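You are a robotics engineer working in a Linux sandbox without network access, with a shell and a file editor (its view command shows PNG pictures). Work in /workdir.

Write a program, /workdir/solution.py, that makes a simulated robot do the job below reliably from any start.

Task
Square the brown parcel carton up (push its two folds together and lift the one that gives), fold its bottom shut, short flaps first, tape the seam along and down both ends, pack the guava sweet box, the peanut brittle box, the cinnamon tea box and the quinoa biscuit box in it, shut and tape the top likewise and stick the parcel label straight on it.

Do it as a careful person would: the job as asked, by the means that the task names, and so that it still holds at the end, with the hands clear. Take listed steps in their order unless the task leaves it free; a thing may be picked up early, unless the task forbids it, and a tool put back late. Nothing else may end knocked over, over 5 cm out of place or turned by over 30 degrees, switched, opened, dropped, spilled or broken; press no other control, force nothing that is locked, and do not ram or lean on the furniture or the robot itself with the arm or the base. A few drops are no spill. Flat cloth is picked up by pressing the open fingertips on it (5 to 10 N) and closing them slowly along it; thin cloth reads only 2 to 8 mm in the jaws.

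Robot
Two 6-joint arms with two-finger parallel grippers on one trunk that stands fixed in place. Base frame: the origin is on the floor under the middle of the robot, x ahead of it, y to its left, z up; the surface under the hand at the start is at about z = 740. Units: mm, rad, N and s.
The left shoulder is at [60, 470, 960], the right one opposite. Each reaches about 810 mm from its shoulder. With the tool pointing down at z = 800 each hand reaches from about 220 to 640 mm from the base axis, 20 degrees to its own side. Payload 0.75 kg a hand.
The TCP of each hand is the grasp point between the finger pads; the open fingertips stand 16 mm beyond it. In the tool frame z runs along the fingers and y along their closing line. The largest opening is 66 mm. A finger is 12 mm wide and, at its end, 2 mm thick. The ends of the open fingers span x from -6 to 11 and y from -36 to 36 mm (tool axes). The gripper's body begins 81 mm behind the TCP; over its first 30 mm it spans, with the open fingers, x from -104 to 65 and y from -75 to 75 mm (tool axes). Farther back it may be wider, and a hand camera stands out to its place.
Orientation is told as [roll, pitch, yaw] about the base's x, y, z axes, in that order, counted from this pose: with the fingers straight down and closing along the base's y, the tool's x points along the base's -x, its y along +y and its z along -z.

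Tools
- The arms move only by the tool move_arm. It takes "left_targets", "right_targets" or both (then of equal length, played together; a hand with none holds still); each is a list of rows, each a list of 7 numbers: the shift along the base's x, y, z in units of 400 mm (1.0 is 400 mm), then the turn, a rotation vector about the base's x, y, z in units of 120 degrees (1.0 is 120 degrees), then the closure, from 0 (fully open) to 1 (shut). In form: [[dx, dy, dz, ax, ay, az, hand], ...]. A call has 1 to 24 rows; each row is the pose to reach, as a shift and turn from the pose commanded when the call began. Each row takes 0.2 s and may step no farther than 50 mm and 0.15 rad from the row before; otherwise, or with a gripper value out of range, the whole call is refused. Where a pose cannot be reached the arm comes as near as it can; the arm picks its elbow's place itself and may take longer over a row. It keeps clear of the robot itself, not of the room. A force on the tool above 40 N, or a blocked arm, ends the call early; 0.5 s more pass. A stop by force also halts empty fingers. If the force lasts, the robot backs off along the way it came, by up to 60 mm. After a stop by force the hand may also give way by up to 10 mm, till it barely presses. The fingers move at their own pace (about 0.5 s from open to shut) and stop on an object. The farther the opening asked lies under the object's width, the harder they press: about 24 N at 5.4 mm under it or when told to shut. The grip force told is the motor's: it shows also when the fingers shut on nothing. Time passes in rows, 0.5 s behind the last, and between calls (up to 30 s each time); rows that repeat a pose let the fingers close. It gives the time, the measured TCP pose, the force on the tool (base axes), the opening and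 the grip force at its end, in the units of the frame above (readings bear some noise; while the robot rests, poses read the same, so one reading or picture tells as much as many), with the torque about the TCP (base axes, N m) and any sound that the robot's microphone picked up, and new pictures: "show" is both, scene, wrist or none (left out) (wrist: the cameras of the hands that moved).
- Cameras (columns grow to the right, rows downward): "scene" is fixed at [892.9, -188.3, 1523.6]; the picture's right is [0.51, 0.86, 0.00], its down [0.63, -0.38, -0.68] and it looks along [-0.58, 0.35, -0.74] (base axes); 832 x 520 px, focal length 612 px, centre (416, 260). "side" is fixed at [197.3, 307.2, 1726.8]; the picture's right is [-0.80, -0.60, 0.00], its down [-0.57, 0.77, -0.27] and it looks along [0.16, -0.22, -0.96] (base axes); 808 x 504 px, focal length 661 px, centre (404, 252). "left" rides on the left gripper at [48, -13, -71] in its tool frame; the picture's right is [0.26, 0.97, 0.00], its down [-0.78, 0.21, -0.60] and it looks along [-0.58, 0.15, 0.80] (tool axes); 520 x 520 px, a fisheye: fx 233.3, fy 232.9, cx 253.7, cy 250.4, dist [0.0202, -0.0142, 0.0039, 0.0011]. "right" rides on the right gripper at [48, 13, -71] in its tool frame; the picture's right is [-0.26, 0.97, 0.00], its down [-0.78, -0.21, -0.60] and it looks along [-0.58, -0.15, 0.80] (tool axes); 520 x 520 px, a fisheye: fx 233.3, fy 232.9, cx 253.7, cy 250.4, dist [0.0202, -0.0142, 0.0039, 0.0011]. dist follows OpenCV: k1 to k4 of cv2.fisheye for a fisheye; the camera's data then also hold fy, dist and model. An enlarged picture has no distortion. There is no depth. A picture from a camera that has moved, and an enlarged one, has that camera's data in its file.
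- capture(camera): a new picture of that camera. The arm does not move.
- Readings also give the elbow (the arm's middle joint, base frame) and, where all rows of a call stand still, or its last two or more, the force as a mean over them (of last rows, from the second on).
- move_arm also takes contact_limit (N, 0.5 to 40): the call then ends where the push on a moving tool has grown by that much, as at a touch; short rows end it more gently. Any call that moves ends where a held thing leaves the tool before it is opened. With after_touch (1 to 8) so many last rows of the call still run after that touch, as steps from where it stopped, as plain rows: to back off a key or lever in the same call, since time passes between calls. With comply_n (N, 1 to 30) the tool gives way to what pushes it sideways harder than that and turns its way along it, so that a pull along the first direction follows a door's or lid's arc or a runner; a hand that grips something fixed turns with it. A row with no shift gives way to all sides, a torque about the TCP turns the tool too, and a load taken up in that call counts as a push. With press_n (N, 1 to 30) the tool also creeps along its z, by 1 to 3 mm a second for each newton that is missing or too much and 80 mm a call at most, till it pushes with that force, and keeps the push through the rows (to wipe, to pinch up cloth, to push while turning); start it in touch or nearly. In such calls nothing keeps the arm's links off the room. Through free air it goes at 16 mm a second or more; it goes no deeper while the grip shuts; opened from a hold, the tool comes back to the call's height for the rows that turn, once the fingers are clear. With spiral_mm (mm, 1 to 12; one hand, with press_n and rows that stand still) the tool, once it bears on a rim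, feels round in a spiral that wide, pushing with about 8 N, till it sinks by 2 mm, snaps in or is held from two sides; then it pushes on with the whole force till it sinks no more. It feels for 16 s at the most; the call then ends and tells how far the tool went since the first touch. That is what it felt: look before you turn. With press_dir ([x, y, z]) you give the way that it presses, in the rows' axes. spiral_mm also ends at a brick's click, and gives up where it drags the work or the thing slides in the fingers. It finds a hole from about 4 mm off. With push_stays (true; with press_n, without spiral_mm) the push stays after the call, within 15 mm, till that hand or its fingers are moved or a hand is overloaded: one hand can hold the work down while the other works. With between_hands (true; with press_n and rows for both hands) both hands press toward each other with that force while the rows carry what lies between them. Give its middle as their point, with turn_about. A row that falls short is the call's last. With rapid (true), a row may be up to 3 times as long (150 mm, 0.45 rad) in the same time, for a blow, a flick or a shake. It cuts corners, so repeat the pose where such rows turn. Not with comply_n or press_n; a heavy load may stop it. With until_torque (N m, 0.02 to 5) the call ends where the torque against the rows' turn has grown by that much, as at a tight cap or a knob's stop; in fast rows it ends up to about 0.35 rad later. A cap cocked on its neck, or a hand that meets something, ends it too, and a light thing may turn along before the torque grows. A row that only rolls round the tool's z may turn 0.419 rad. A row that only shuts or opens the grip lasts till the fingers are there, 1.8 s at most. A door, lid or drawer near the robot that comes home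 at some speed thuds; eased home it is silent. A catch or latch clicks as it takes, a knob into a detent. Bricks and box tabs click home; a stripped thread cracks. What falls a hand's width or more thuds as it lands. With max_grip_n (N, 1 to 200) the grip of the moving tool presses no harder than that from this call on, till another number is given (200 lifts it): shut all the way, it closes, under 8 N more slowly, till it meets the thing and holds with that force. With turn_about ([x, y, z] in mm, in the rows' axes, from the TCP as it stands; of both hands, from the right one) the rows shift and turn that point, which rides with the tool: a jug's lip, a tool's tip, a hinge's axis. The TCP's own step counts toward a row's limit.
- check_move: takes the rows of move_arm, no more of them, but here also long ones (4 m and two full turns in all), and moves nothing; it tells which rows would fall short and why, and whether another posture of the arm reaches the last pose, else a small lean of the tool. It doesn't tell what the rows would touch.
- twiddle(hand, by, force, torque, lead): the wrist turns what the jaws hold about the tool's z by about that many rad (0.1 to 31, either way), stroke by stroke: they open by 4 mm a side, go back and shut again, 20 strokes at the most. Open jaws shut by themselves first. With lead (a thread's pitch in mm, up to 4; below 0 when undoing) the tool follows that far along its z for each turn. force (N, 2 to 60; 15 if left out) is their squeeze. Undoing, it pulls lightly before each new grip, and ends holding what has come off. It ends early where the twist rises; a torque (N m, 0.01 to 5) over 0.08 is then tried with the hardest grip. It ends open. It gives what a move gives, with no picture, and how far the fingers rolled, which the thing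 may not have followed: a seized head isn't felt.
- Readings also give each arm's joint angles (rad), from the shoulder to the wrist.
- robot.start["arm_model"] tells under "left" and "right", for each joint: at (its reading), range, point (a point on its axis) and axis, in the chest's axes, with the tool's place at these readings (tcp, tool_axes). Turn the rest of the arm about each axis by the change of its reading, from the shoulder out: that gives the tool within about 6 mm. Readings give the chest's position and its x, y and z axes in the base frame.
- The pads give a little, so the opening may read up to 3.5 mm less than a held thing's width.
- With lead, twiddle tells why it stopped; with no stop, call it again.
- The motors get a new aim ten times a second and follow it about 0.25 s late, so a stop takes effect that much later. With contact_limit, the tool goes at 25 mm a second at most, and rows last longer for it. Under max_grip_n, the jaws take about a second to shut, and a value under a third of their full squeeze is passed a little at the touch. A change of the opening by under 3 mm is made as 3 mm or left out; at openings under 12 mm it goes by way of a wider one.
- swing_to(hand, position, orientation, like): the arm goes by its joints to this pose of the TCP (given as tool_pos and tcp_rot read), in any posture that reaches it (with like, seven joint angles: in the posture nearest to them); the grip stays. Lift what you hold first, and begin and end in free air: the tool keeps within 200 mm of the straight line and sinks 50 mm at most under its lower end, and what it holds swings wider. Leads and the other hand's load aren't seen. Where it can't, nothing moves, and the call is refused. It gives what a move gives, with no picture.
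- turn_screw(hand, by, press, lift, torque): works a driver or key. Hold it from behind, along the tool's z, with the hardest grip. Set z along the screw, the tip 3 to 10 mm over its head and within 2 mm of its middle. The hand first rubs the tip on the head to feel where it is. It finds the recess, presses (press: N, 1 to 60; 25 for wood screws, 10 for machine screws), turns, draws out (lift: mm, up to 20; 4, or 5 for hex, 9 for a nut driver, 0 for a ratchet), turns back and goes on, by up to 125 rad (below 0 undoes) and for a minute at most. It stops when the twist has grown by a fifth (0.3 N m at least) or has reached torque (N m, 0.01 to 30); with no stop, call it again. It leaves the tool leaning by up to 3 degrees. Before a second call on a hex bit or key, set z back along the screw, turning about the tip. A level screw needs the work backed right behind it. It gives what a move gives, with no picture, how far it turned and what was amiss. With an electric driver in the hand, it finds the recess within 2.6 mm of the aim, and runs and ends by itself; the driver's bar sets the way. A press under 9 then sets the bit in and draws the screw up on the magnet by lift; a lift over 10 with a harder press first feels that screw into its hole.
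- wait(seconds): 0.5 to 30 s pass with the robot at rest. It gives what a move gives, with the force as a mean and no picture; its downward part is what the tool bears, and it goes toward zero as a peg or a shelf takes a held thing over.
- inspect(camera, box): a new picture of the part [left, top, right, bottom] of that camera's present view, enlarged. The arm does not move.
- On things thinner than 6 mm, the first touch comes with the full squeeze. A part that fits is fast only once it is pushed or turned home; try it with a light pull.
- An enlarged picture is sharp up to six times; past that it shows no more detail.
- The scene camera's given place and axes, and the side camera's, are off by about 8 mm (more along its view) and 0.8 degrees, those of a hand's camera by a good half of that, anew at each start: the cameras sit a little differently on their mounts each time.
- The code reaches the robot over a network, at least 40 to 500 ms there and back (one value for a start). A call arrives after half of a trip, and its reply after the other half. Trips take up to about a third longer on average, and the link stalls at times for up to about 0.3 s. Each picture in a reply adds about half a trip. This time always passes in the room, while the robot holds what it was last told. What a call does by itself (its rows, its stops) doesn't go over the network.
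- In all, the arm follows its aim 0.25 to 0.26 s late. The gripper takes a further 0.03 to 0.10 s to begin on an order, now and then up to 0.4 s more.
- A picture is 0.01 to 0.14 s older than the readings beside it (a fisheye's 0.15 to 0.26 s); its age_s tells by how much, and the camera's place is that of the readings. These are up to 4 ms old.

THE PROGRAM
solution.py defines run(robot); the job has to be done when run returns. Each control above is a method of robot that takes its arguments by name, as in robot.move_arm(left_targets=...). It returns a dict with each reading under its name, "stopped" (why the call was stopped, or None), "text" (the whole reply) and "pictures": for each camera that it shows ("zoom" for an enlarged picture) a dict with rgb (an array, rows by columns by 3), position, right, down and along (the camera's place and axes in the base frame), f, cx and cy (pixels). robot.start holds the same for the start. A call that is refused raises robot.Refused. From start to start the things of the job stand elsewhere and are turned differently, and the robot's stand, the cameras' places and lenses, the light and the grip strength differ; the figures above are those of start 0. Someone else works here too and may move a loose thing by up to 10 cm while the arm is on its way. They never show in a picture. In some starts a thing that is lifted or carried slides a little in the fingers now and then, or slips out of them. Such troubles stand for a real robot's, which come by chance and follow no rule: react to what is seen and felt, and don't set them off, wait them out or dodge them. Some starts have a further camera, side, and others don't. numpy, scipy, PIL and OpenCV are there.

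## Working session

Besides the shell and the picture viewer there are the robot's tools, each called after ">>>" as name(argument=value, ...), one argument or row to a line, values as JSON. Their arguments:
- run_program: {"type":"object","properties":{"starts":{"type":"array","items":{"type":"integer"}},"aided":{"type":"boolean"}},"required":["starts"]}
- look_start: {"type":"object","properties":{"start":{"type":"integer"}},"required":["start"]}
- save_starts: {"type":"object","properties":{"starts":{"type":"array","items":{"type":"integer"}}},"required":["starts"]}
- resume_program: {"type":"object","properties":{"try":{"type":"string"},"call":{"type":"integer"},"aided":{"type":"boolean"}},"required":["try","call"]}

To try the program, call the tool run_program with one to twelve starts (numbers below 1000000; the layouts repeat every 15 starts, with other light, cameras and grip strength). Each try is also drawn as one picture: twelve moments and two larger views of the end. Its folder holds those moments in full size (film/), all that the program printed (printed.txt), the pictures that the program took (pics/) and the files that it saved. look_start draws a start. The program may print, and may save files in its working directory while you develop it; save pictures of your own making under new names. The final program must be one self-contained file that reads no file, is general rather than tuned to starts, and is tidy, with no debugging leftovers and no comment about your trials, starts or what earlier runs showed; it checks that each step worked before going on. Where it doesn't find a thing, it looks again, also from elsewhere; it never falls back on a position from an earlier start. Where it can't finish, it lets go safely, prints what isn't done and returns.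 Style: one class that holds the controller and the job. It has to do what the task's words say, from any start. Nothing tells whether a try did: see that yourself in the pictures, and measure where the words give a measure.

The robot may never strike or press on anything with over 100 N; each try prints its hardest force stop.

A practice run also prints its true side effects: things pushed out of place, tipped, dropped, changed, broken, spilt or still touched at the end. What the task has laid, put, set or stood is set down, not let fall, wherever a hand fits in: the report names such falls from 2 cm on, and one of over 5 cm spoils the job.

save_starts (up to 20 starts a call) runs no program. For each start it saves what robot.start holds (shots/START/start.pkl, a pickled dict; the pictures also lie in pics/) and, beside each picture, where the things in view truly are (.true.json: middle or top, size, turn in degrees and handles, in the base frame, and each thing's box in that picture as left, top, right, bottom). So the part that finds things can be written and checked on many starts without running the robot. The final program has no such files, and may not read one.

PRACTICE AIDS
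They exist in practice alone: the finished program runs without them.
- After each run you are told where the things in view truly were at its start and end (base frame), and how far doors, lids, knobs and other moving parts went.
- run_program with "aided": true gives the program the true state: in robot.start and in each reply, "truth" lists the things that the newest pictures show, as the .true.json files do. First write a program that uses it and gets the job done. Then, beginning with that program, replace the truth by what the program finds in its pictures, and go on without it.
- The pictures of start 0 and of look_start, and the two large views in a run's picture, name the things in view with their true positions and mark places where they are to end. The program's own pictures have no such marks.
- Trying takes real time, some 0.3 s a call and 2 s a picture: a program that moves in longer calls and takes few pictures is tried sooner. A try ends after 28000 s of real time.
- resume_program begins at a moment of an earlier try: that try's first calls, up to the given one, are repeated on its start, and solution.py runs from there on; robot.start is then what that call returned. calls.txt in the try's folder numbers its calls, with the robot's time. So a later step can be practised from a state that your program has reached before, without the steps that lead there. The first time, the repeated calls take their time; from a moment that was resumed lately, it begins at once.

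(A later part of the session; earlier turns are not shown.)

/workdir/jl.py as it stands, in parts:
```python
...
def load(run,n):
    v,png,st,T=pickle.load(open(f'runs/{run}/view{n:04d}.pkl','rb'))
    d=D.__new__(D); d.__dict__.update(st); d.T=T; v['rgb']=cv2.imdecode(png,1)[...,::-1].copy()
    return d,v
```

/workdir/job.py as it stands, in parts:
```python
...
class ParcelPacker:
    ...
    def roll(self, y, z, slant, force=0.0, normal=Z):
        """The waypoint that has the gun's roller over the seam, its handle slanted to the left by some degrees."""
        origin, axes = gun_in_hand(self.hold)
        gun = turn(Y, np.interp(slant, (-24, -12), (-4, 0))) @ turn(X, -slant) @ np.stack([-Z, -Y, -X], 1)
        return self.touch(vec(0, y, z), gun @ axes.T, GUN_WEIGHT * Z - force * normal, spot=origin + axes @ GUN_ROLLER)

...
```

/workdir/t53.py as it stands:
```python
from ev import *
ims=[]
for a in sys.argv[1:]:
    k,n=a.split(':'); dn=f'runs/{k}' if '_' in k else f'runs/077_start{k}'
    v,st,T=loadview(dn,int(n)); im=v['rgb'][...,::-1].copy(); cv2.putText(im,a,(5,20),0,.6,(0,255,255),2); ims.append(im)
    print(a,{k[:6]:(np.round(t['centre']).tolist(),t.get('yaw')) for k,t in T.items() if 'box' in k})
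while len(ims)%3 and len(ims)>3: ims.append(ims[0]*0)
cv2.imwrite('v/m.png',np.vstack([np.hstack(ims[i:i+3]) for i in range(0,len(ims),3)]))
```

```bash
cd /workdir; python3 - <<'EOF'
import pickle,numpy as np
np.set_printoptions(precision=2,suppress=True,linewidth=200)
R=[r for r in pickle.load(open('/workdir/v/t56.pkl','rb')) if not r[0].startswith('080')]
for nm,f in dict(b=lambda S:S[0]+S[2],d=lambda S:S[0]-.5*np.roll(S[0],2)+S[2],f=lambda S:S[2]).items():
    M=sorted((float(f(S)[t]-np.delete(f(S),t).max()),n,m,t) for n,m,t,S in R)
    print(nm,[(round(a,2),n[:3]+n[-2:],m,int(t)) for a,n,m,t in M[:6]])
for n,m,t,S in R:
    if (n[-2:],m) in (('52',656),('51',282),('46',630),('47',719),('37',354)): print(n,m,t,S[0],S[2])
EOF
cat src/10_control.py
```

```text
b [(0.41, '08352', 656, 0), (1.16, '08352', 660, 1), (1.2, '08351', 282, 2), (1.33, '08351', 908, 2), (1.39, '08347', 719, 0), (1.45, '08347', 759, 0)]
d [(1.12, '08352', 656, 0), (1.19, '08351', 282, 2), (1.35, '08347', 719, 0), (1.42, '08347', 759, 0), (1.47, '08347', 735, 0), (1.47, '08347', 727, 0)]
f [(0.89, '08351', 282, 2), (0.9, '07937', 354, 3), (0.91, '08351', 286, 2), (0.99, '08351', 278, 2), (1.02, '08351', 908, 2), (1.08, '07937', 364, 2)]
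079_start37 354 3 [-0.92 -0.89 -0.94  0.51] [-0.95 -0.98 -0.95 -0.04]
083_start46 630 2 [-0.94 -0.16  0.77  0.4 ] [-0.92 -0.94  0.78 -0.95]
083_start47 719 0 [ 0.86 -0.65  0.94 -0.07] [ 0.82 -0.71 -0.65 -0.86]
083_start51 282 2 [-0.95 -0.97 -0.4  -0.66] [-0.91 -0.98 -0.02 -0.97]
083_start52 656 0 [-0.02  0.82 -0.82  0.61] [ 0.32 -0.93 -0.88 -0.94]
class ParcelPacker:
    def __init__(self, robot):
        self.robot = robot
        self.reading = robot.start
        self.zero = {h: np.zeros(6) for h in HANDS}
        self.shift = {h: np.zeros(3) for h in HANDS}
        self.mount = {h: np.zeros(6) for h in HANDS}
        self.grip = {h: OPEN for h in HANDS}
        self.push = {h: np.zeros(3) for h in HANDS}
        self.slack = {h: np.zeros(6) for h in HANDS}
        self.trim = {h: np.zeros(6) for h in HANDS}
        self.aim = {h: self.joints(h) for h in HANDS}
        self.command = {h: self.read_pose(h) for h in HANDS}
        self.synced = {h: False for h in HANDS}
        self.load = {h: np.zeros((0, 4)) for h in HANDS}
        self.tint = {h: np.ones(3) for h in HANDS}
        self.places, self.shapes = {}, {}
        self.rim, self.hold, self.holding, self.packed, self.trail = 0.0, GUN_HOLD, {}, [], []
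        self.label_form, self.squeezed, self.crease, self.table_edge = None, False, 3.3, 0.0
        self.gun_home, self.doubt, self.upset, self.dice = None, np.zeros(4), False, np.random.default_rng(0)
        self.things = {"table": [level_box((800, 0, TABLE - 200), 0, (1200, 3000, 400))],
                       "stand": [level_box((-24, 0, 733), 0, (420, 1200, 200))]}
        self.keep_off(625.0)

    # ------------------------------------------------------------------ kinematics

    def shoulder(self, hand):
        return vec(60.0, -470.0 * side_of(hand), 960.0) + self.shift[hand]

    def arm_chain(self, hand, q):
        """Points on and directions of the six joint axes, and the tool's pose."""
        s = side_of(hand)
        waist = about(2, s * q[0])
        elbow = self.shoulder(hand) + waist @ about(1, q[1]) @ UPPER_ARM
        fore = waist @ about(1, q[1] + q[2] - np.pi / 2)
        wrist = elbow + FOREARM * fore[:, 0]
        rolled = fore @ about(0, s * q[3])
        last = rolled @ about(1, q[4]) @ about(0, s * q[5])
        points = np.array([self.shoulder(hand), self.shoulder(hand), elbow, wrist, wrist, wrist])
        axes = np.array([s * Z, waist[:, 1], waist[:, 1], s * fore[:, 0], rolled[:, 1], s * last[:, 0]])
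        return points, axes, wrist + HAND_LENGTH * last[:, 0], last @ about(1, np.pi / 2)

    def forward(self, hand, q):
        return self.arm_chain(hand, q)[2:]

    def jacobian(self, hand, q):
        points, axes, p, _ = self.arm_chain(hand, q)
        return np.vstack([np.cross(axes, p - points).T, axes.T])

    def inverse(self, hand, p, R, near=None):
        """Elbow-up joint angles for a pose (nearest to a posture, else with the least forearm roll)."""
        s = side_of(hand)
        w = p - HAND_LENGTH * R[:, 2] - self.shoulder(hand)
        upper, reach = UPPER_LENGTH, np.linalg.norm(w)
        if not 60 < reach < upper + FOREARM - 0.2:
            return None
        waist = np.arctan2(w[1], w[0])
        lift = (np.arctan2(np.hypot(w[0], w[1]), w[2]) - STRAIGHT
                - np.arccos((upper ** 2 + reach ** 2 - FOREARM ** 2) / (2 * upper * reach)))
        bend = np.pi + STRAIGHT - np.arccos((upper ** 2 + FOREARM ** 2 - reach ** 2) / (2 * upper * FOREARM))
        M = (about(2, waist) @ about(1, lift + bend - np.pi / 2)).T @ R @ about(1, -np.pi / 2)
        postures = []
        for f in (1, -1):
            q = vec(s * waist, lift, bend, s * np.arctan2(f * M[1, 0], -f * M[2, 0]),
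                    f * np.arccos(np.clip(M[0, 0], -1, 1)), s * np.arctan2(f * M[0, 1], f * M[0, 2]))
            if near is not None:
                q[[3, 5]] += 2 * np.pi * np.round((near - q)[[3, 5]] / (2 * np.pi))
            postures.append(q)
        return min(postures, key=lambda q: abs(q[3]) if near is None else np.abs(q - near).sum())

    def motor_pose(self, hand, q):
        """The pose that the robot reads at some motor angles."""
        p, R = self.forward(hand, q)
        return p - self.shift[hand], R

    # ------------------------------------------------------------------ readings

    def call(self, name, **arguments):
        try:
            reply = getattr(self.robot, name)(**arguments)
        except self.robot.Refused as refusal:
            raise Trouble(f"the robot refuses a call ({refusal})") from None
        if "left_tool_pos" in reply:
            self.reading = reply
        return reply

    def read_pose(self, hand):
        angles = self.reading[hand + "_tcp_rot"]
        return vec(*self.reading[hand + "_tool_pos"]), Rotation.from_euler("xyz", angles).as_matrix() @ DOWN

    def read_joints(self, hand):
        q = vec(*self.reading[hand + "_joint angles"])[[0, 1, 3, 4, 5, 6]]
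        for _ in range(2):
            p, R = self.motor_pose(hand, q)
            told_p, told_R = self.read_pose(hand)
            J = self.jacobian(hand, q) * vec(1, 1, 1, 200, 200, 200)[:, None]
            gap = np.r_[told_p - p, 200 * rotvec(told_R @ R.T)]
            q = q + np.linalg.solve(J.T @ J + 400 * np.eye(6), J.T @ gap)
        return q

    def joints(self, hand):
        return self.read_joints(hand) + self.zero[hand]

    def pose(self, hand):
        """Where the tool truly is."""
        return self.forward(hand, self.joints(hand))

    def aimed(self, hand):
        """Where the tool was last sent."""
        return self.forward(hand, self.aim[hand])

    def lag(self, hand):
        return self.pose(hand)[0] - self.aimed(hand)[0]

    def width(self, hand):
        return self.reading[hand + "_grip_width"]

    def has(self, hand, name):
        return hand in self.holding and self.holding[hand].name == name

    # ------------------------------------------------------------------ motion

    def motor_aim(self, hand, q, slack, push):
        """The motor angles that bring the joints to q against sag, friction and a force on the tool."""
        points, axes, p, _ = self.arm_chain(hand, q)
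        weight = sum(np.cross(axes, lump - points)[:, 2] * force * (np.arange(6) < carriers)
                     for lump, force, carriers in zip((points[2], points[3], p), WEIGHTS, (2, 3, 6)))
        torque = self.jacobian(hand, q)[:3].T @ push + SAG * weight + (FRICTION + DRAG * np.abs(weight)) * slack
        return q - self.zero[hand] + torque / STIFFNESS + self.trim[hand]

    def trace(self, hand, q, step, fractions):
        """The postures at some fractions of the way from q to a waypoint; None if one is out of reach."""
        p0, R0 = self.forward(hand, q)
        p1 = p0 if step.p is None else step.p
        R1 = R0 if step.R is None else step.R
        if step.joints is not None:
            goal = self.inverse(hand, p1, R1) if step.joints is True else step.joints
            return joint_way(q, goal, fractions) if within_range(goal) else None
        spin, way = rotvec(R1 @ R0.T), []
        for f in fractions:
            q = self.inverse(hand, p0 + (p1 - p0) * f, from_rotvec(spin * f) @ R0, q)
            if not within_range(q):
                return None
            way.append(q)
        return way

    def plan(self, paths, pace, spin):
        """Cuts the waypoints of one or both hands into rows of (posture, grip, push)."""
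        rows = {h: [(self.aim[h], self.grip[h], self.push[h])] for h in paths}
        for i in range(max(map(len, paths.values()))):
            steps = {h: path[i] if i < len(path) else Step() for h, path in paths.items()}
            count = 1
            for h, step in steps.items():
                q, _, push = rows[h][-1]
                way = self.trace(h, q, step, np.linspace(0, 1, 9))
                if way is None:
                    raise Trouble(f"the {h} hand cannot reach {np.round(step.p if step.p is not None else 0)}")
                for a, b in zip(way, way[1:]):
                    (pa, Ra), (pb, Rb) = self.forward(h, a), self.forward(h, b)
                    count = max(count, 8 * np.linalg.norm(pb - pa) / pace, 8 * np.abs(b - a).max() / 0.25,
                                8 * np.linalg.norm(rotvec(Rb @ Ra.T)) / spin)
                if step.push is not None:
                    count = max(count, np.linalg.norm(step.push - push) / 4)
            fractions = np.linspace(0, 1, int(np.ceil(count - 1e-3)) + 1)[1:]
            for h, step in steps.items():
                q, grip, push = rows[h][-1]
                way = self.trace(h, q, step, fractions)
                if way is None:
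                    raise Trouble(f"the {h} hand cannot follow its way")
                end = push if step.push is None else step.push
                rows[h] += [(q, grip if step.grip is None else step.grip, push + (end - push) * f)
                            for q, f in zip(way, fractions)]
        return {h: r[1:] for h, r in rows.items()}

    def move(self, left=None, right=None, pace=30.0, spin=0.11, dwell=0, **options):
        """Moves along waypoints at pace mm and spin rad a row. Raises Trouble if it is stopped."""
        paths = {h: [p] if isinstance(p, Step) else list(p) for h, p in zip(HANDS, (left, right)) if p is not None}
        rows = self.plan(paths, pace, spin)
        rows = {h: r + r[-1:] * dwell for h, r in rows.items()}
        self.play_all(rows, options)

    def play_all(self, rows, options):
        total, done = len(next(iter(rows.values()))), 0
        size = int(np.ceil(total / np.ceil(total / 22)))
        while done < total:
            done += self.play({h: r[done:done + size] for h, r in rows.items()}, options)

    def play(self, rows, options):
        """Makes one call of some rows, and tells how many of them are done."""
        targets, ends = {}, {}
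        for h, path in rows.items():
            (p0, R0), q0, slack = self.command[h], self.aim[h], self.slack[h]
            last_p, last_R = p0, R0
            targets[h + "_targets"] = []
            for q, grip, push in path:
                slack, q0 = np.clip(slack + (q - q0) / 0.003, -1, 1), q
                p, R = self.motor_pose(h, self.motor_aim(h, q, slack, push))
                shift, spin = p - last_p, rotvec(R @ last_R.T)
                last_p = last_p + shift * min(1.0, 49 / (np.linalg.norm(shift) + 1e-9))
                last_R = from_rotvec(spin * min(1.0, 0.147 / (np.linalg.norm(spin) + 1e-9))) @ last_R
                targets[h + "_targets"].append(
                    [*map(float, (last_p - p0) / 400), *map(float, rotvec(last_R @ R0.T) / np.radians(120)), float(grip)])
            ends[h] = (last_p, last_R), slack
        reply = self.call("move_arm", **targets, **options)
        stop = reply["stopped"] or "out of reach" * ("out of reach" in reply["text"])
        row = re.search(r"in row (\d+)", stop)
        rows = {h: path[:max(1, int(row[1])) if row else None] for h, path in rows.items()}
        jammed = bool(stop) and "the held thing left" not in stop
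        if jammed:
            reached = sum(np.abs([q - self.joints(h) for q, *_ in path]).sum(1) for h, path in rows.items()).argmin()
            rows = {h: [*path[:reached], (self.joints(h), path[-1][1], 0 * Z)] for h, path in rows.items()}
        self.trail.append({h: [(self.aim[h], self.grip[h], self.push[h]), *path] for h, path in rows.items()})
        for h, path in rows.items():
            self.aim[h], self.grip[h], self.push[h] = path[-1]
            self.command[h], self.slack[h] = (self.read_pose(h), 0 * ends[h][1]) if stop else ends[h]
            self.synced[h] &= not stop
        self.check_holds(stop)
        if jammed:
            raise Trouble(f"a move was cut short ({stop})")
        return len(next(iter(rows.values())))

    def check_holds(self, stop):
        for h, held in self.holding.items():
            if self.width(h) < held.least or f"({h} hand): the held thing left" in stop:
                self.lose(h)
                raise Trouble(f"the {held.name} has slipped from the {h} hand")

    def forget(self, hand):
        """The way that a hand has come is not to be gone back."""
        self.trail = [{h: path for h, path in rows.items() if h != hand} for rows in self.trail if set(rows) != {hand}]

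    def swing(self, hand, q):
        """In free air: goes to a posture close by, joint by joint."""
        slack = np.clip(self.slack[hand] + (q - self.aim[hand]) / 0.003, -1, 1)
        motors = self.motor_aim(hand, q, slack, self.push[hand])
        p, R = self.motor_pose(hand, motors)
        stop = self.call("swing_to", hand=hand, position=p.tolist(), like=np.insert(motors, 2, 0.0).tolist(),
                         orientation=Rotation.from_matrix(R @ DOWN).as_euler("xyz").tolist())["stopped"]
        self.aim[hand], self.command[hand] = (self.joints(hand), self.read_pose(hand)) if stop else (q, (p, R))
        self.slack[hand], self.synced[hand] = slack, not stop
        self.check_holds(stop or "")
        if stop:
            raise Trouble(f"a swing was cut short ({stop})")

    def sync(self, hand):
        """In free air: makes the robot's commanded pose known exactly."""
        if not self.synced[hand]:
            self.swing(hand, self.aim[hand])

    # ------------------------------------------------------------------ clearance

    def balls(self, hand, q, grip, fingers=True, loaded=True):
        """Balls (x, y, z, radius) that enclose an arm and what it holds."""
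        points, _, p, R = self.arm_chain(hand, q)
        finger = FINGER_BALLS[0 if fingers else 4:] + vec(0, 33 * (1 - grip), 0, 0)
        tool = np.vstack([finger, finger * vec(1, -1, 1, 1), HAND_BALLS] + [self.load[hand]] * loaded)
        links = [[*(a + (b - a) * f), 34] for a, b in (points[1:3], points[2:4]) for f in (0.4, 0.6, 0.8, 1.0)]
        return np.vstack([np.c_[p + tool[:, :3] @ R.T, tool[:, 3]], links])

    def keep_off(self, x):
        """Marks the table beyond the work as taken."""
        self.things["background"] = [level_box((x + 300, 250, 900), 0, (600, 500, 450))]

    def clearances(self, hand, q, grip=None, skip=(), fingers=True):
        """How near an arm in a posture comes to each known thing, to the other arm, and to tilting its load over."""
        mine = self.balls(hand, q, self.grip[hand] if grip is None else grip, fingers)
        gaps = {name: (distance_to(boxes, mine[:, :3]) - mine[:, 3]).min()
                for name, boxes in self.things.items() if name not in skip}
        base = level_box(self.shoulder(hand) - 60 * Z, 0, (170, 170, 170))
        gaps["shoulder"] = (distance_to([base], mine[:-8, :3]) - mine[:-8, 3]).min()
        if hand in self.holding:
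            gaps["tilt"] = -80 - 200 * self.forward(hand, q)[1][2] @ self.holding[hand].down
        other = HANDS[hand == "left"]
        if other not in skip:
            its = self.balls(other, self.aim[other], self.grip[other])
            gaps[other] = (np.linalg.norm(mine[:, None, :3] - its[:, :3], axis=2) - mine[:, 3:] - its[:, 3]).min()
        return gaps

    def postures(self, hand, steps, samples=3):
        """For each posture of the wrist in which some waypoints can be followed, the postures on the way."""
        plain = self.inverse(hand, steps[0].p, steps[0].R)
        if plain is None:
            return
        flipped = np.r_[plain[:3], wrap(plain[3] + np.pi, 2 * np.pi), -plain[4], wrap(plain[5] + np.pi, 2 * np.pi)]
        for start in filter(within_range, (plain, flipped)):
            way = [start]
            for step in steps[1:]:
                more = self.trace(hand, way[-1], step, np.linspace(0, 1, samples + 1)[1:])
                if more is None:
                    break
                way += more
            else:
                yield np.array(way)

    def ease(self, hand, steps):
        """How far (in mm, more or less) a way stays from the arm's limits, and its postures."""
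        best = -np.inf, -np.inf, None
        for way in self.postures(hand, steps):
            limits = np.minimum(way - JOINT_RANGE[:, 0], JOINT_RANGE[:, 1] - way).min()
            stretch = (UPPER_LENGTH + FOREARM) * (1 - np.cos((way[:, 2].min() - STRAIGHT) / 2))
            margin = min(150 * limits, stretch + 3, 150 * (np.abs(way[:, 4]).min() - 0.1), 40.0)
            origin = self.aim[hand] * (hand in self.holding)
            merit = min(margin, 20) - 2 * np.abs(way[0] - origin)[3:].max() - 10 * (origin[4] * way[0, 4] < 0)
            best = max(best, (merit, margin, way), key=first)
        return best[1:]

    def room(self, hand, steps, skip=(), grip=None, fingers=False, beat=-np.inf):
        """How far a way stays from the arm's limits and from other things; only the first if that's under beat."""
        score, way = self.ease(hand, steps)
        if score <= beat:
            return score
        return min(score, *(min(self.clearances(hand, q, grip, skip, fingers).values()) for q in way[::-2]))

    def roomiest(self, hand, path, forms, enough=15.0, beat=-3.0, **more):
        """The first form in which a path has enough room, else the one in which it has most; and that room."""
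        best = beat, None
        for form in forms:
            best = max(best, (self.room(hand, path(form), beat=best[0], **more), form), key=first)
            if best[0] >= enough:
                break
        return best

    def choose(self, hand, path, forms, enough=15.0, **more):
        """The waypoints of a path in its roomiest form."""
        form = self.roomiest(hand, path, forms, enough, **more)[1]
        if form is None:
            raise Trouble(f"the {hand} hand has no room for its next move")
        return path(form)

    def route(self, hand, step, skip=(), then=()):
        """Waypoints of a short way through free air to a pose from which further ones can be followed."""
        way = self.ease(hand, [step, *then])[1]
        if way is None:
            raise Trouble(f"the {hand} hand cannot reach {np.round(step.p)}")
        grip, dice = min(self.grip[hand], self.grip[hand] if step.grip is None else step.grip), self.dice

        def gaps(q):
            return vec(*self.clearances(hand, q, grip, skip).values())

        def clear(q):
            """The room that is asked for grows with the distance from the two ends."""
            p = self.forward(hand, q)[0]
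            wanted = np.min([room - 2 + widening * np.linalg.norm(p - end) for end, room in funnels], 0)
            return np.all(gaps(q) >= np.minimum(wanted, 30))

        def free(a, b):
            fractions = dice.permutation(np.linspace(0, 1, 3 + int(np.abs(b - a).max() / 0.035)))
            return all(map(clear, joint_way(a, b, fractions)))

        def upright(q):
            """A posture near to one in which the load hangs as it should."""
            p, R = self.forward(hand, q)
            righting = Rotation.align_vectors([-Z], [R @ self.holding[hand].down])[0].as_matrix()
            return self.inverse(hand, p + 150 * dice.random() * Z, righting @ R, q)

        ends, stops = [self.aim[hand], way[0]], [self.inverse(hand, vec(300, -400 * side_of(hand), 1150), DOWN)]
        funnels = [(self.forward(hand, q)[0], gaps(q)) for q in ends]
        for q, other in (ends, ends[::-1]):
            p, R = self.forward(hand, q)
            stops += self.trace(hand, other, Step(p + 120 * Z, R), np.linspace(0.2, 1, 5)) or []
            inward = unit((self.shoulder(hand) - p) * vec(1, 1, 0))
            found = (self.inverse(hand, p + up * Z + back * way, R, q) for way in (inward, -R[:, 2])
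                     for up, back in ((30, 0), (0, 40), (60, 0), (110, 0), (180, 0), (260, 0), (110, 70), (200, 120)))
            stops += filter(within_range, found)
        for count, widening in ((0, 0.25), (100, 0.25), (300, 0.15), (500, 0.0)):
            more = [a + (b - a) * dice.random(6) + dice.normal(0, 0.1 + count / 1500, 6)
                    for a, b in dice.choice(ends + stops, (count, 2))]
            if hand in self.holding:
                more[::2] = map(upright, more[::2])
            fit = [q for q in stops + more if within_range(q, 0.03) and abs(q[4]) > LEAST_BEND and clear(q)]
            way = shortest_way(ends + fit, free)
            if way:
                leg = np.abs(way[-2] - way[-1]).max()
                slowing = joint_way(*way[-2:], [1 - rest / leg for rest in (0.1, 0.05, 0.02) if rest < leg])
                return [Step(grip=step.grip, joints=q) for q in (*np.repeat(way[1:-1], 2, 0), *slowing, way[-1])]
        raise Trouble(f"the {hand} hand finds no free way to {np.round(step.p)}")

    def travel(self, hand, steps, skip=()):
        """Goes through free air to the first of some waypoints, ready to follow the others."""
        self.trim[hand], self.push[hand] = np.zeros(6), GUN_WEIGHT * Z * self.has(hand, "gun")
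        rows = self.plan({hand: self.route(hand, steps[0], skip, steps[1:])}, 30.0, 0.11)[hand]
        bends = [self.aim[hand][4], *(q[4] for q, *_ in rows)]
        straight = [min(pair) < LEAST_BEND and max(pair) > -LEAST_BEND for pair in zip(bends, bends[1:])]
        try:
            for by_joints, part in groupby(zip(straight + [False] * 2, rows + rows[-1:] * 2), key=first):
                part = [row for _, row in part]
                if by_joints:
                    self.swing(hand, part[-1][0])
                else:
                    self.sync(hand)
                    self.play_all({hand: part}, {})
        finally:
            self.forget(hand)
        if np.abs(self.aim[hand] - self.joints(hand)).max() > 0.3:
            self.aim[hand], self.synced[hand] = self.joints(hand), False
            raise Trouble(f"the {hand} arm has come into another posture")
        self.trim[hand] = np.clip(self.aim[hand] - self.joints(hand), -0.02, 0.02) * (1 if hand in self.holding else 0.4)

    def settle(self, hand, before, step):
        """In free air: comes from one waypoint to another again and again, till the hand arrives where it is sent."""
        for _ in range(5):
            self.move(**{hand: [before, step]}, pace=8, dwell=2)
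            if np.abs(self.lag(hand) * vec(0.5, 0.5, 1)).max() < 0.8:
                return
            if self.lag(hand)[2] > 9:
                raise Trouble(f"the {hand} hand has come down on something")
            self.trim[hand] = self.trim[hand] + self.aim[hand] - self.joints(hand)

    def feel_table(self, hand, above, down):
        """Presses the fingertips on the table, and corrects the arm's height by where they come to rest."""
        self.move(**{hand: [above, down._replace(push=-5 * Z)]}, pace=8, dwell=3)
        if abs(self.lag(hand)[2]) < 5:
            self.shift[hand] = self.shift[hand] - self.lag(hand)[2] * Z
        self.move(**{hand: above._replace(push=0 * Z)}, pace=8)

    # ------------------------------------------------------------------ cameras

    def look(self, hand):
        """A picture of a hand's camera, placed where that camera truly is."""
        picture = self.call("capture", camera=hand)["pictures"][hand]
        p, R = self.read_pose(hand)
        u, _, vt = np.linalg.svd(np.stack([picture[k] for k in ("right", "down", "along")], 1))
        view = dict(hand=hand, rgb=picture["rgb"], q=self.read_joints(hand),
                    on_tool=(R.T @ (picture["position"] - p), R.T @ u @ vt),
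                    focal=vec(picture["f"], picture["fy"]), centre=vec(picture["cx"], picture["cy"]) - 0.5,
                    dist=list(picture["dist"]),
                    arms=[(h, self.read_joints(h), 1 - self.width(h) / 66) for h in HANDS])
        return self.place(view)

    def place(self, view):
        p, R = self.forward(view["hand"], view["q"] + self.zero[view["hand"]])
        mount = self.mount[view["hand"]]
        view["tool"] = p, R
        view["p"] = p + R @ (view["on_tool"][0] + mount[:3])
        view["R"] = R @ from_rotvec(mount[3:]) @ view["on_tool"][1]
        return view

    def calibrate(self, views):
        """Fits the joints' zero points and the cameras' mounts to the features that the views share.
        The tool's position is taken to read true straight ahead of each shoulder."""
        sift, found = cv2.SIFT_create(1800, contrastThreshold=0.02), []
        for view in views:
            grey = cv2.resize(cv2.cvtColor(view["rgb"], cv2.COLOR_RGB2GRAY), None, fx=2, fy=2,
                              interpolation=cv2.INTER_CUBIC)
            keys, marks = sift.detectAndCompute(grey, None)
            pixels = (np.array([k.pt for k in keys]) - 0.75) / 2
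            found.append((pixels, camera_rays(view, pixels), np.sqrt(marks / marks.sum(1, keepdims=True))))
        views_a, views_b, rays_a, rays_b = [], [], [], []
        for i, (pixels, rays, marks) in enumerate(found):
            for j, (pixels_j, rays_j, marks_j) in enumerate(found[:i]):
                if np.linalg.norm(views[i]["p"] - views[j]["p"]) < 25:
                    continue
                likeness = marks @ marks_j.T
                best = likeness.argmax(1)
                gaps = np.sqrt(np.maximum(2 - 2 * np.partition(likeness, -2, axis=1)[:, -2:], 1e-6))
                good = np.flatnonzero((gaps[:, 1] < 0.75 * gaps[:, 0])
                                      & (likeness.argmax(0)[best] == np.arange(len(best)))
                                      & (np.linalg.norm(pixels - pixels_j[best], axis=1) > 4))
                views_a += [i] * len(good)
                views_b += [j] * len(good)
                rays_a.append(rays[good])
                rays_b.append(rays_j[best[good]])
        rays_a, rays_b, views_a, views_b = np.vstack(rays_a), np.vstack(rays_b), np.array(views_a), np.array(views_b)
        spread = np.tile(np.r_[np.radians([0.4, 0.4, 0.4, 2, 2, 2]), 3, 3, 3, np.radians([0.4, 0.4, 0.4])], 2)

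        ahead = {h: self.inverse(h, self.shoulder(h) + vec(380, 0, -110), DOWN) for h in HANDS}

        def misfit(x):
            for h, part in zip(HANDS, (x * spread).reshape(2, 12)):
                self.zero[h], self.mount[h] = part[:6], part[6:]
                self.shift[h] = self.forward(h, ahead[h])[0] - self.forward(h, ahead[h] + self.zero[h])[0]
            places, axes = (np.array([self.place(v)[k] for v in views]) for k in "pR")
            a = np.einsum("nij,nj->ni", axes[views_a], rays_a)
            b = np.einsum("nij,nj->ni", axes[views_b], rays_b)
            base = unit(places[views_b] - places[views_a])
            na, nb = np.cross(base, a), np.cross(base, b)
            return (na * b).sum(1) / np.sqrt((na ** 2).sum(1) + (nb ** 2).sum(1) + 1e-4)

        x = np.zeros(24)
        for scale in (0.06, 0.04, 0.03, 0.02, 0.015, 0.01, 0.007, 0.005, 0.003, 0.002, 0.002, 0.002, 0.002):
            r = misfit(x)
            J = np.stack([(misfit(x + 1e-3 * e) - r) / 1e-3 for e in np.eye(24)], 1)
            weight = 0.3 / (1 + (r / scale) ** 2) ** 2 / scale ** 2
            x = x - np.linalg.solve(J.T @ (J * weight[:, None]) + np.eye(24), J.T @ (weight * r) + x)
        return int((np.abs(misfit(x)) < 0.003).sum())
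```

```bash
cd /workdir; grep -c "gun has slipped" runs/083_*/log.txt | tr '\n' ' '; echo; awk '$1>=700 && $1<=722' runs/083_start47/log.txt | cut -c1-190; grep -E "^ *(70[0-9]|71[0-4]) " runs/083_start47/moves.txt | cut -c1-130; echo; awk '$1>=360' runs/083_start42/log.txt | head -24 | cut -c1-200
```

```text
runs/083_start42/log.txt:0 runs/083_start43/log.txt:0 runs/083_start44/log.txt:0 runs/083_start45/log.txt:0 runs/083_start46/log.txt:0 runs/083_start47/log.txt:1 runs/083_start48/log.txt:0 runs/083_start49/log.txt:0 runs/083_start50/log.txt:0 runs/083_start51/log.txt:0 runs/083_start52/log.txt:0 runs/083_start53/log.txt:0 
 702 !! stopped in row 14 (left hand): the held thing left the tool; the commanded pose is now the measured one
 703 TROUBLE the gun has slipped from the left hand [('tape', 1473), ('take_gun', 1424), ('turn_gun_over', 1414)]
 709   loca carton 1 [410. 241. -10.] moved [ -2.8 -17.    3.4] err [-1.   1.2  0.3] q69 s97 wall 88/88 b:?,90,?,90 t:88,88,53,46
 711   loca gun None [404.8 558.4   0.2] moved [0. 0. 0.] err [ 88.  181.9  -0.8] q45 s53 
 713   loca gun None [404.8 558.4   0.2] moved [0. 0. 0.] err [ 88.  181.9  -0.8] q45 s85 
 715   loca gun 0 [323.8 370.7  -0.8] moved [ -81.  -187.8   -1. ] err [ 7.  -5.8 -1.8] q86 s91 
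 717   loca gun 0 [318.8 375.7   1. ] moved [-5.   5.   1.8] err [ 2.  -0.8  0. ] q87 s94 
 719 TROUBLE the left hand has no room for its next move [('tape', 1473), ('take_gun', 1428), ('choose', 637)]
700 travel 701 | l [-114.7  278.5  223.6] lag [-1.1  0.3  0.2] F [-4.8 -2.4 -6.6] w 21.7 
701 travel 701 | l [-93.8 286.6 220.6] lag [ 0.8  1.3 -0.4] F [-4.1 -2.  -7.8] w 21.7 
702 put_back 1774 heard: thud 703 lose 1766 | l [-64.3 293.2 182.6] lag [ 0.3 -0.3  3.3] F [-0.1  0.5 -3.1] w 0.0 
705 travel 701 | l [-33.1 125.1 189.9] lag [-0.7 -0.2 -1.3] F [-3.6 -1.  -3.6] w 66.0 
706 travel 701 | l [-56.2  19.  205.1] lag [-0.2  0.9 -1.2] F [-4.   1.2 -3.2] w 66.0 
707 travel 701 | r [ -34.6 -163.3  148.6] lag [1.2 0.  2.9] F [-0.7  0.7 -0.4] w 66.0 
710 travel 701 | l [-82.6 302.   78.3] lag [0.1 0.1 0.4] F [ 1.2 -0.5  3. ] w 66.0 
712 travel 701 | l [-89.1 264.8 140.6] lag [-0.9 -0.6 -0.7] F [ 0.9  1.1 -4.5] w 66.0 
714 travel 701 | l [-113.6  321.3  143.7] lag [-0.3 -1.   2.4] F [-1.5 -2.2 -1.5] w 66.0 

 361   loca carton 0 [431.8 328.2 -11.2] moved [ 0.8  0.2 -0.2] err [2.2 0.7 1. ] q61 s97 wall 88/88 b:?,90,?,90 t:0,0,1,1
 364   loca guava  None [ 504.5 -160.8  -76.1] moved [0. 0. 0.] err [-0.5  0.2 -0.1] q45 s18 
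 366   loca guava  0 [ 505.5 -161.8  -77. ] moved [ 1.  -1.  -0.9] err [ 0.5 -0.8 -1. ] q75 s18 
 369   conf guava  0 [ 478.  -145.   -75.8] moved [-27.5  16.8   1.2] err [-1.   0.   0.2] q78 s42 
 369 TROUBLE the guava sweet box seems to have moved [('<lambda>', 1833), ('pack', 1627), ('hand_over', 1649)]
 373   loca carton 0 [431.  328.2 -11.1] moved [-0.8  0.   0.1] err [1.5 0.7 1.1] q61 s97 wall 88/88 b:?,90,?,90 t:0,0,1,1
 376   loca guava  None [ 478.  -145.   -75.8] moved [0. 0. 0.] err [-1.   0.   0.2] q45 s19 
 378   loca guava  0 [ 479.5 -144.8  -75.1] moved [1.5 0.2 0.6] err [0.5 0.2 0.9] q81 s22 
 382   conf guava  0 [ 479.  -144.8  -76.5] moved [-0.5  0.  -1.4] err [ 0.   0.2 -0.5] q84 s77 
 388 TROUBLE the guava sweet box has come down on something [('<lambda>', 1833), ('pack', 1627), ('hand_over', 1649)]
 400   loca carton 0 [431.2 327.8 -11.1] moved [ 0.2 -0.5  0. ] err [1.7 0.2 1.1] q61 s97 wall 88/88 b:?,90,?,90 t:0,0,1,1
 403   loca guava  None [ 479.  -144.8  -76.5] moved [0. 0. 0.] err [  2.  -19.8  47.5] q45 s17 
 405   loca guava  None [ 479.  -144.8  -76.5] moved [0. 0. 0.] err [  2.  -19.8  47.5] q45 s18 
 407   loca guava  None [ 479.  -144.8  -76.5] moved [0. 0. 0.] err [  2.  -19.8  47.5] q45 s10 
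 409   loca guava  None [ 479.  -144.8  -76.5] moved [0. 0. 0.] err [  2.  -19.8  47.5] q45 s0 
 409 TROUBLE the guava sweet box cannot be found [('<lambda>', 1833), ('pack', 1622), ('locate', 958)]
 413   loca carton 0 [431.8 328.2 -11.5] moved [ 0.5  0.5 -0.4] err [2.2 0.7 0.7] q60 s97 wall 88/88 b:?,90,?,90 t:0,0,1,1
 416   loca guava  None [ 479.  -144.8  -76.5] moved [0. 0. 0.] err [  2.  -19.8  47.5] q45 s14 
 418   loca guava  None [ 479.  -144.8  -76.5] moved [0. 0. 0.] err [  2.  -19.8  47.5] q45 s17 
 420   loca guava  None [ 479.  -144.8  -76.5] moved [0. 0. 0.] err [  2.  -19.8  47.5] q45 s15 
 422   loca guava  None [ 479.  -144.8  -76.5] moved [0. 0. 0.] err [  2.  -19.8  47.5] q45 s0 
 422 TROUBLE the guava sweet box cannot be found [('<lambda>', 1833), ('pack', 1622), ('locate', 958)]
 426   loca carton 0 [431.2 328.2 -11.1] moved [-0.5  0.   0.4] err [1.7 0.7 1.1] q61 s97 wall 88/88 b:?,90,?,90 t:0,0,1,1
 429   loca guava  None [ 479.  -144.8  -76.5] moved [0. 0. 0.] err [  2.  -19.8  47.5] q45 s12 
```

```bash
cd /workdir; cat src/50_pack.py
```

```text
    # ------------------------------------------------------------------ packing

    @staticmethod
    def by_box(box, form, up=0.0, aside=0 * Z, grip=None):
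        """The waypoint at which a hand holds a box: form is its lean, the end it faces and its shift from the middle."""
        lean, end, shift = form
        along, top = end * box.axes[:, 0], box.axes[:, 2]
        R = tool_axes(along * np.tan(np.radians(lean)) - top, x=along)
        return reaching(box.centre - shift * along + (box.half[2] - 20) * top + up * Z + aside, R, FINGERTIP * Z, grip=grip)

    def box_at(self, name, place):
        foot = BOARD * (distance_to(self.things["board"], placed(place, Z)) < 0)
        return level_box(placed(place, (foot + GOODS[name][2] / 2) * Z), place[2], GOODS[name])

    def taking(self, name, form, place=None):
        """The waypoints that come down on a box at its place."""
        box = self.box_at(name, self.places[name] if place is None else place)
        return [self.by_box(box, form, 60, grip=OPEN), self.by_box(box, form)]

    def box_room(self, hand, name, form, place=None):
        return self.room(hand, self.taking(name, form, place), (name, *HANDS), OPEN, True, -4)

    def slot(self, name, form):
        """A box's place in its quarter of the carton, and the waypoints that lower it there, tilted clear of the flaps."""
        far, left = list(product((1, -1), (1, -1)))[list(GOODS).index(name)]
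        place, half = self.places["carton"], vec(*GOODS[name]) / 2
        M = turn(Z, place[2]) @ turn(Y, -24 * far)
        foot = placed(place, vec(22 * far, 60 * left, CARTON_FLOOR))
        box = Box(foot + M @ vec(far * half[1], 0, half[2]), M @ turn(Z, 90 * left), half)
        return vec(*(foot + far * half[1] * heading(place[2]))[:2], place[2] + 90), [
            self.by_box(box, (form[0], 1, form[2]), up, turn(Z, place[2]) @ vec(x * far, y * left, 0))
            for up, x, y in ((205, -13, -12), (140, -13, -12), (110, 3, -12), (75, 3, -12), (45, 0, 0), (10, 0, 0), (-1, 0, 0))]

    def carry(self, hand, name, form, goal, steps):
        """Takes a box and sets it down at a place, along some waypoints."""
        width = GOODS[name][1]
        self.travel(hand, self.taking(name, form))
        self.note(name, self.confirm(name, [hand]), self.shapes[name])
        box, grasp = self.box_at(name, self.places[name]), self.taking(name, form)
        self.move(**{hand: grasp}, pace=12, dwell=2, contact_limit=20)
        self.grasp(hand, name, width - 7, width + 5, grasp, max_grip_n=8)
        del self.things[name]
        ends = [box.centre + end * (box.half[0] - 20) * box.axes[:, 0] for end in (1, -1)]
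        self.load[hand] = np.c_[(ends - grasp[1].p) @ grasp[1].R, (32, 32)]
        self.move(**{hand: self.by_box(box, form, 60)}, pace=15)
        self.travel(hand, steps)
        self.move(**{hand: steps[1:-1]}, pace=12, dwell=1)
        if self.lag(hand)[2] > 9:
            raise Trouble(f"the {name} has come down on something")
        self.move(**{hand: steps[-1]}, pace=4, dwell=2)
        self.release(hand, 1 - (width + 7) / 66)
        self.note(name, goal, goods_shape(name, CARTON_FLOOR * (hand == "left")))
        self.move(**{hand: [Step(steps[-1].p + 30 * Z), Step(grip=max(OPEN, 1 - (width + 16) / 66)), steps[0]]}, pace=15)

    def over_carton(self, name):
        return distance_to(self.things["carton"], placed(self.places[name], 50 * Z)) < 20

    def shows_inside(self, name):
        """Tells whether a box lies in the carton. If its colour doesn't show at its place there, it is looked for."""
        view = self.look("left")

        def tone(faces):
            rgb = view["rgb"][(self.silhouette(view, faces) > 0) & self.unhidden(view)[1]] + 5.0
            return np.median(rgb / rgb.sum(1, keepdims=True), 0) if len(rgb) else np.full(3, np.nan)

        top, card = placed(self.places[name], self.shapes[name][-1:]), placed(self.places["carton"], self.shapes["carton"][:6])
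        self.contrast = np.linalg.norm(tone(top) - tone(card))
        if not self.contrast > 0.04:
            with suppress(Trouble):
                self.locate(name, hands=["left"])
        return self.over_carton(name)

    def pack(self, name):
        """Brings a box a step nearer to its place in the carton. Tells whether it is there."""
        if self.over_carton(name) and self.shows_inside(name):
            self.packed.append(self.things.pop(name))
            return True
        self.locate("carton")
        if not self.centred(PACKING, "left"):
            return False
        finder = "left" if self.places[name][1] > 20 else "right"
        self.make_way(HANDS[finder == "left"])
        self.locate(name, hands=[finder])
        box = self.box_at(name, self.places[name])
        self.note(name, self.places[name], goods_shape(name, box.centre[2] - box.half[2] - TABLE))
        room, form = max((self.box_room("left", name, form), form) for form in PACKING_FORMS)
        if room < 5:
            self.hand_over(name)
            return False
        self.make_way("right")
        self.carry("left", name, form, *self.slot(name, form))
        return False

    def hand_over(self, name):
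        """The right hand sets a box down where the left one can take it."""
        spots = [vec(*spot) for spot in product((385, 410), (90, 70, 110, 50), (100, 70, 130))]
        spots = [(max(self.box_room("left", name, form, spot) for form in PACKING_FORMS), spot)
                 for spot in spots if self.free_space(name, spot, goods_shape(name, 0.0)) > 8]
        best = -np.inf, None
        for shift, lean, end in product((0, 16, -16, 22, -22), (0, 15, -15, 28, -28), (1, -1)):
            here = self.box_room("right", name, (lean, end, shift))
            for (fits, spot), other in product(spots, (1, -1)):
                if min(here, fits, 8) > best[0]:
                    score = min(here, fits, 8, self.box_room("right", name, (lean, other, shift), spot))
                    best = max(best, (score, ((lean, end, shift), spot, (lean, other, shift))), key=first)
        if best[0] < -4:
            raise Trouble(f"neither hand can take the {name}")
        form, spot, last = best[1]
        self.make_way("left")
        self.carry("right", name, form, spot, [self.by_box(self.box_at(name, spot), last, up) for up in (60, 12, -1)])

    # ------------------------------------------------------------------ label

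    @staticmethod
    def label_pinch(form, pitch):
        """The tool's orientation in the label's frame: form is the hand, its skew (degrees) and its upper finger."""
        return turn(Y, pitch) @ tool_axes(heading(form[1]), y=form[2] * Z)

    def label_taking(self, form):
        place = self.places["label"]
        R, spot = turn(Z, place[2]) @ self.label_pinch(form, 15), placed(place, vec(-43, 0, LABEL_HEIGHT))
        return ([reaching(spot - back * R[:, 2] + up * Z, R, grip=0.55) for back, up in ((50, 10), (25, 0), (0, 0))]
                + [reaching(spot - back * heading(place[2]) + up * Z, R) for back, up in ((10, 3), (40, 15), (45, 110))])

    def label_laying(self, form):
        way = side_of(form[0])
        return [self.touch(vec(LABEL_SPOT, way * y, z), turn(Z, 90 * way) @ self.label_pinch(form, pitch))
                for y, z, pitch in ((-27, 90, 15), (-27, 50, 15), (-35, 32, 20), (-40, 17, 26), (-43, 11, 28),
                                    (-85, 10, 28), (-130, 60, 28))]

    def take_label(self):
        """Draws the label off its feeder; with the right hand if it has room, since the left one pins better."""
        def room(form):
            return min(20, self.ease(form[0], self.label_taking(form) + self.label_laying(form))[0],
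                       self.room(form[0], self.label_taking(form), ("label", *HANDS), 0.55)
                       ) - 0.3 * abs(form[1]) + 7 * side_of(form[0])

        if self.holding:
            return True
        self.locate("carton")
        self.make_way("left")
        self.locate("label", hands=["right"])
        self.label_form = form = max(product(HANDS, range(-30, 31, 5), (1, -1)), key=room)
        hand, steps = form[0], self.label_taking(form)
        self.make_way(HANDS[hand == "left"])
        self.travel(hand, steps + self.label_laying(form))
        self.confirm("label", [hand])
        self.move(**{hand: steps[1:3]}, pace=8, dwell=2)
        self.grasp(hand, "label", -1.0, 4.0)
        self.load[hand] = np.array([[*(self.label_pinch(form, 15).T @ vec(x, y, -0.5 * x)), 25]
                                    for x, y in product((35, 80), (-20, 20))])
        for step, pace in zip(steps[3:], (2, 5, 15)):
            self.move(**{hand: step}, pace=pace)
        self.forget(hand)
        view, edges = self.look(hand), np.array([sheet(vec(-50, y, LABEL_HEIGHT), 50 * X, 8 * Y) for y in (-35, 27)])
        white = self.evidence(view, COLOURS["label"])[self.silhouette(view, placed(self.places["label"], edges)) > 0]
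        self.contrast = np.sum(white > 0) / (len(white) + 1)
        if self.contrast > 0.7:
            self.release(hand, 0.55)
        return bool(self.holding)

    def lay_label(self):
        """One hand lays the label on the top, and lets go while the other pins it there."""
        hand, steps = self.label_form[0], self.label_laying(self.label_form)
        other = HANDS[hand == "left"]
        self.travel(hand, steps)
        self.move(**{hand: steps[1]}, pace=12)
        self.holding.pop(hand, None)
        self.move(**{hand: steps[2:5]}, pace=3, dwell=2)
        self.load[hand] = np.zeros((0, 4))
        pin = self.pressing(other, vec(LABEL_SPOT, 35 * side_of(hand), 0))
        self.travel(other, pin)
        self.move(**{other: pin[1:]}, pace=6, dwell=2)
        self.release(hand, 0.8)
        self.move(**{hand: steps[5]}, pace=3)
        self.move(**{hand: steps[6]}, pace=15)
        self.move(**{other: [pin[1], pin[0]]}, pace=15)
        return True

    def press_label(self):
        """Presses the label down all over. Tells whether it lies straight on the top."""
        self.locate("carton")
        self.make_way("right")
        for x, y in product((23, -23), (45, 0, -45)):
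            press = self.pressing("left", vec(LABEL_SPOT + x, y * np.sign(x), 0), 30)
            self.travel("left", press)
            self.move(press[1:], pace=6, dwell=2)
            self.move([press[1], press[0]], pace=15)
        self.locate("carton")
        spot = vec(*placed(self.places["carton"], LABEL_SPOT * X)[:2], self.places["carton"][2] + 90)
        self.watch("left", placed(spot, self.rim * Z), 230, leans=(10, 25))
        view = self.look("left")
        place, _, sharpness = self.refine([view], [self.evidence(view, COLOURS["label"])], [label_shape(self.rim + 1)], spot)
        self.contrast = sharpness, place - spot
        return sharpness > 0.45 and abs(place[2] - spot[2]) < 10

    def pressing(self, hand, spot, above=50.0):
        """The waypoints with which the shut fingertips press on a spot of the top."""
        def path(form):
            return [self.touch(spot + up * Z, slanted(*form), -force * Z, SHUT) for up, force in ((above, 0), (12, 0), (2, 7))]

        forms = product((15, 35, 52, 56, 60, 64), [side_of(hand) * way for way in (90, 75, 60)], (180, 0, 90, 270))
        return self.choose(hand, path, forms, 8.0, grip=SHUT)
```

```bash
cd /workdir; grep -E "^ *(38[0-9]|39[0-9]) " runs/083_start42/moves.txt | cut -c1-130; python3 t53.py 083_start42:364 083_start42:369 083_start42:382 083_start42:403 083_start42:405 083_start42:407 | cut -c1-260
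```

```text
380 travel 701 | r [ 131.7 -457.3   44.1] lag [ 0.1 -0.4 -0.2] F [-5.7 -5.8 -0.9] w 65.8 
381 travel 701 | r [ 128.4 -432.9  -15.9] lag [ 0.4 -0.5  0.9] F [-5.  -8.3  0. ] w 65.8 
383 carry 1579 | r [ 127.1 -432.3  -76.8] lag [-0.8 -0.2 -0. ] F [0.3 0.4 1.8] w 65.8 
384 grasp 1747 | r [ 126.9 -434.5  -80.4] lag [-1.1 -2.2 -3.6] F [-3.1 -7.4  1.2] w 49.8 
385 carry 1584 | r [ 127.4 -433.8  -22.1] lag [-0.5 -1.5 -5.3] F [ 1.2  0.  -5.6] w 49.6 
386 travel 701 | r [  62.6 -334.6   25.1] lag [-0.7  0.  -0.6] F [-3.3 -6.5 -2.2] w 49.6 
387 travel 701 | r [  10.6 -265.3  -28.1] lag [ 0.8  0.6 -2.3] F [ -4.4 -11.8  -1.4] w 49.6 
388 carry 1586 | r [   6.8 -260.7  -61.5] lag [-3.   4.9 12.2] F [1.2 3.2 7.4] w 49.8 
389 withdraw 1795 | r [   6.7 -268.3  -28.3] lag [-3.1 -2.3 -2.5] F [ 0.4  0.5 -5.5] w 49.6 
390 travel 701 | r [  83.  -364.9   43.3] lag [ 0.2 -1.7 -4.9] F [ 5.7 11.3 -1.6] w 49.6 
391 travel 701 | r [ 127.2 -432.4  -18. ] lag [-0.7 -0.2 -1.3] F [1.1 0.9 0.5] w 49.6 
392 put_back 1774 | r [ 126.3 -434.6  -21.3] lag [-1.5 -2.2 -4.6] F [-5.5 -7.6 -1.6] w 49.6 
393 put_back 1775 | r [ 129.4 -430.5  -70.1] lag [1.3 1.7 5.6] F [0.5 1.4 6.6] w 49.8 
394 release 1757 | r [ 128.9 -432.4  -75.9] lag [ 0.8 -0.2 -0.2] F [-2.7 -2.   1.5] w 65.8 
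395 put_back 1777 | r [ 128.4 -432.7  -17.2] lag [ 0.4 -0.4 -0.5] F [ 0.6  0.8 -2.4] w 65.8 
396 travel 701 | l [-61.6  10.1 223.9] lag [-1.   0.1 -0.6] F [ 4.3 -0.6  1.9] w 66.1 
397 travel 701 | r [  44.7 -253.9   58.4] lag [-1.9 -0.2 -3.6] F [ 2.5  9.  -0.9] w 65.8 
398 travel 701 | r [ -39.3 -167.2  160.4] lag [ 0.3  0.2 -1.6] F [1.8 9.8 0.4] w 65.8 
083_start42:364 {'guava ': ([505.0, -161.0, 768.0], 104.0), 'peanut': ([478.0, -52.0, 766.0], 104.0), 'cinnam': ([421.0, -181.0, 769.0], 104.0), 'quinoa': ([395.0, -72.0, 767.0], 104.0)}
083_start42:369 {'guava ': ([479.0, -145.0, 768.0], 104.0), 'peanut': ([478.0, -52.0, 766.0], 104.0), 'cinnam': ([421.0, -181.0, 769.0], 104.0), 'quinoa': ([395.0, -72.0, 767.0], 104.0)}
083_start42:382 {'guava ': ([479.0, -145.0, 768.0], 104.0), 'peanut': ([478.0, -52.0, 766.0], 104.0), 'cinnam': ([421.0, -181.0, 769.0], 104.0), 'quinoa': ([395.0, -72.0, 767.0], 104.0)}
083_start42:403 {'guava ': ([477.0, -125.0, 789.0], 56.0), 'peanut': ([478.0, -52.0, 766.0], 104.0), 'cinnam': ([421.0, -181.0, 769.0], 104.0), 'quinoa': ([395.0, -72.0, 767.0], 104.0)}
083_start42:405 {'guava ': ([477.0, -125.0, 789.0], 56.0), 'peanut': ([478.0, -52.0, 766.0], 104.0), 'cinnam': ([421.0, -181.0, 769.0], 104.0), 'quinoa': ([395.0, -72.0, 767.0], 104.0)}
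083_start42:407 {'guava ': ([477.0, -125.0, 789.0], 56.0), 'peanut': ([478.0, -52.0, 766.0], 104.0), 'cinnam': ([421.0, -181.0, 769.0], 104.0), 'quinoa': ([395.0, -72.0, 767.0], 104.0)}
```

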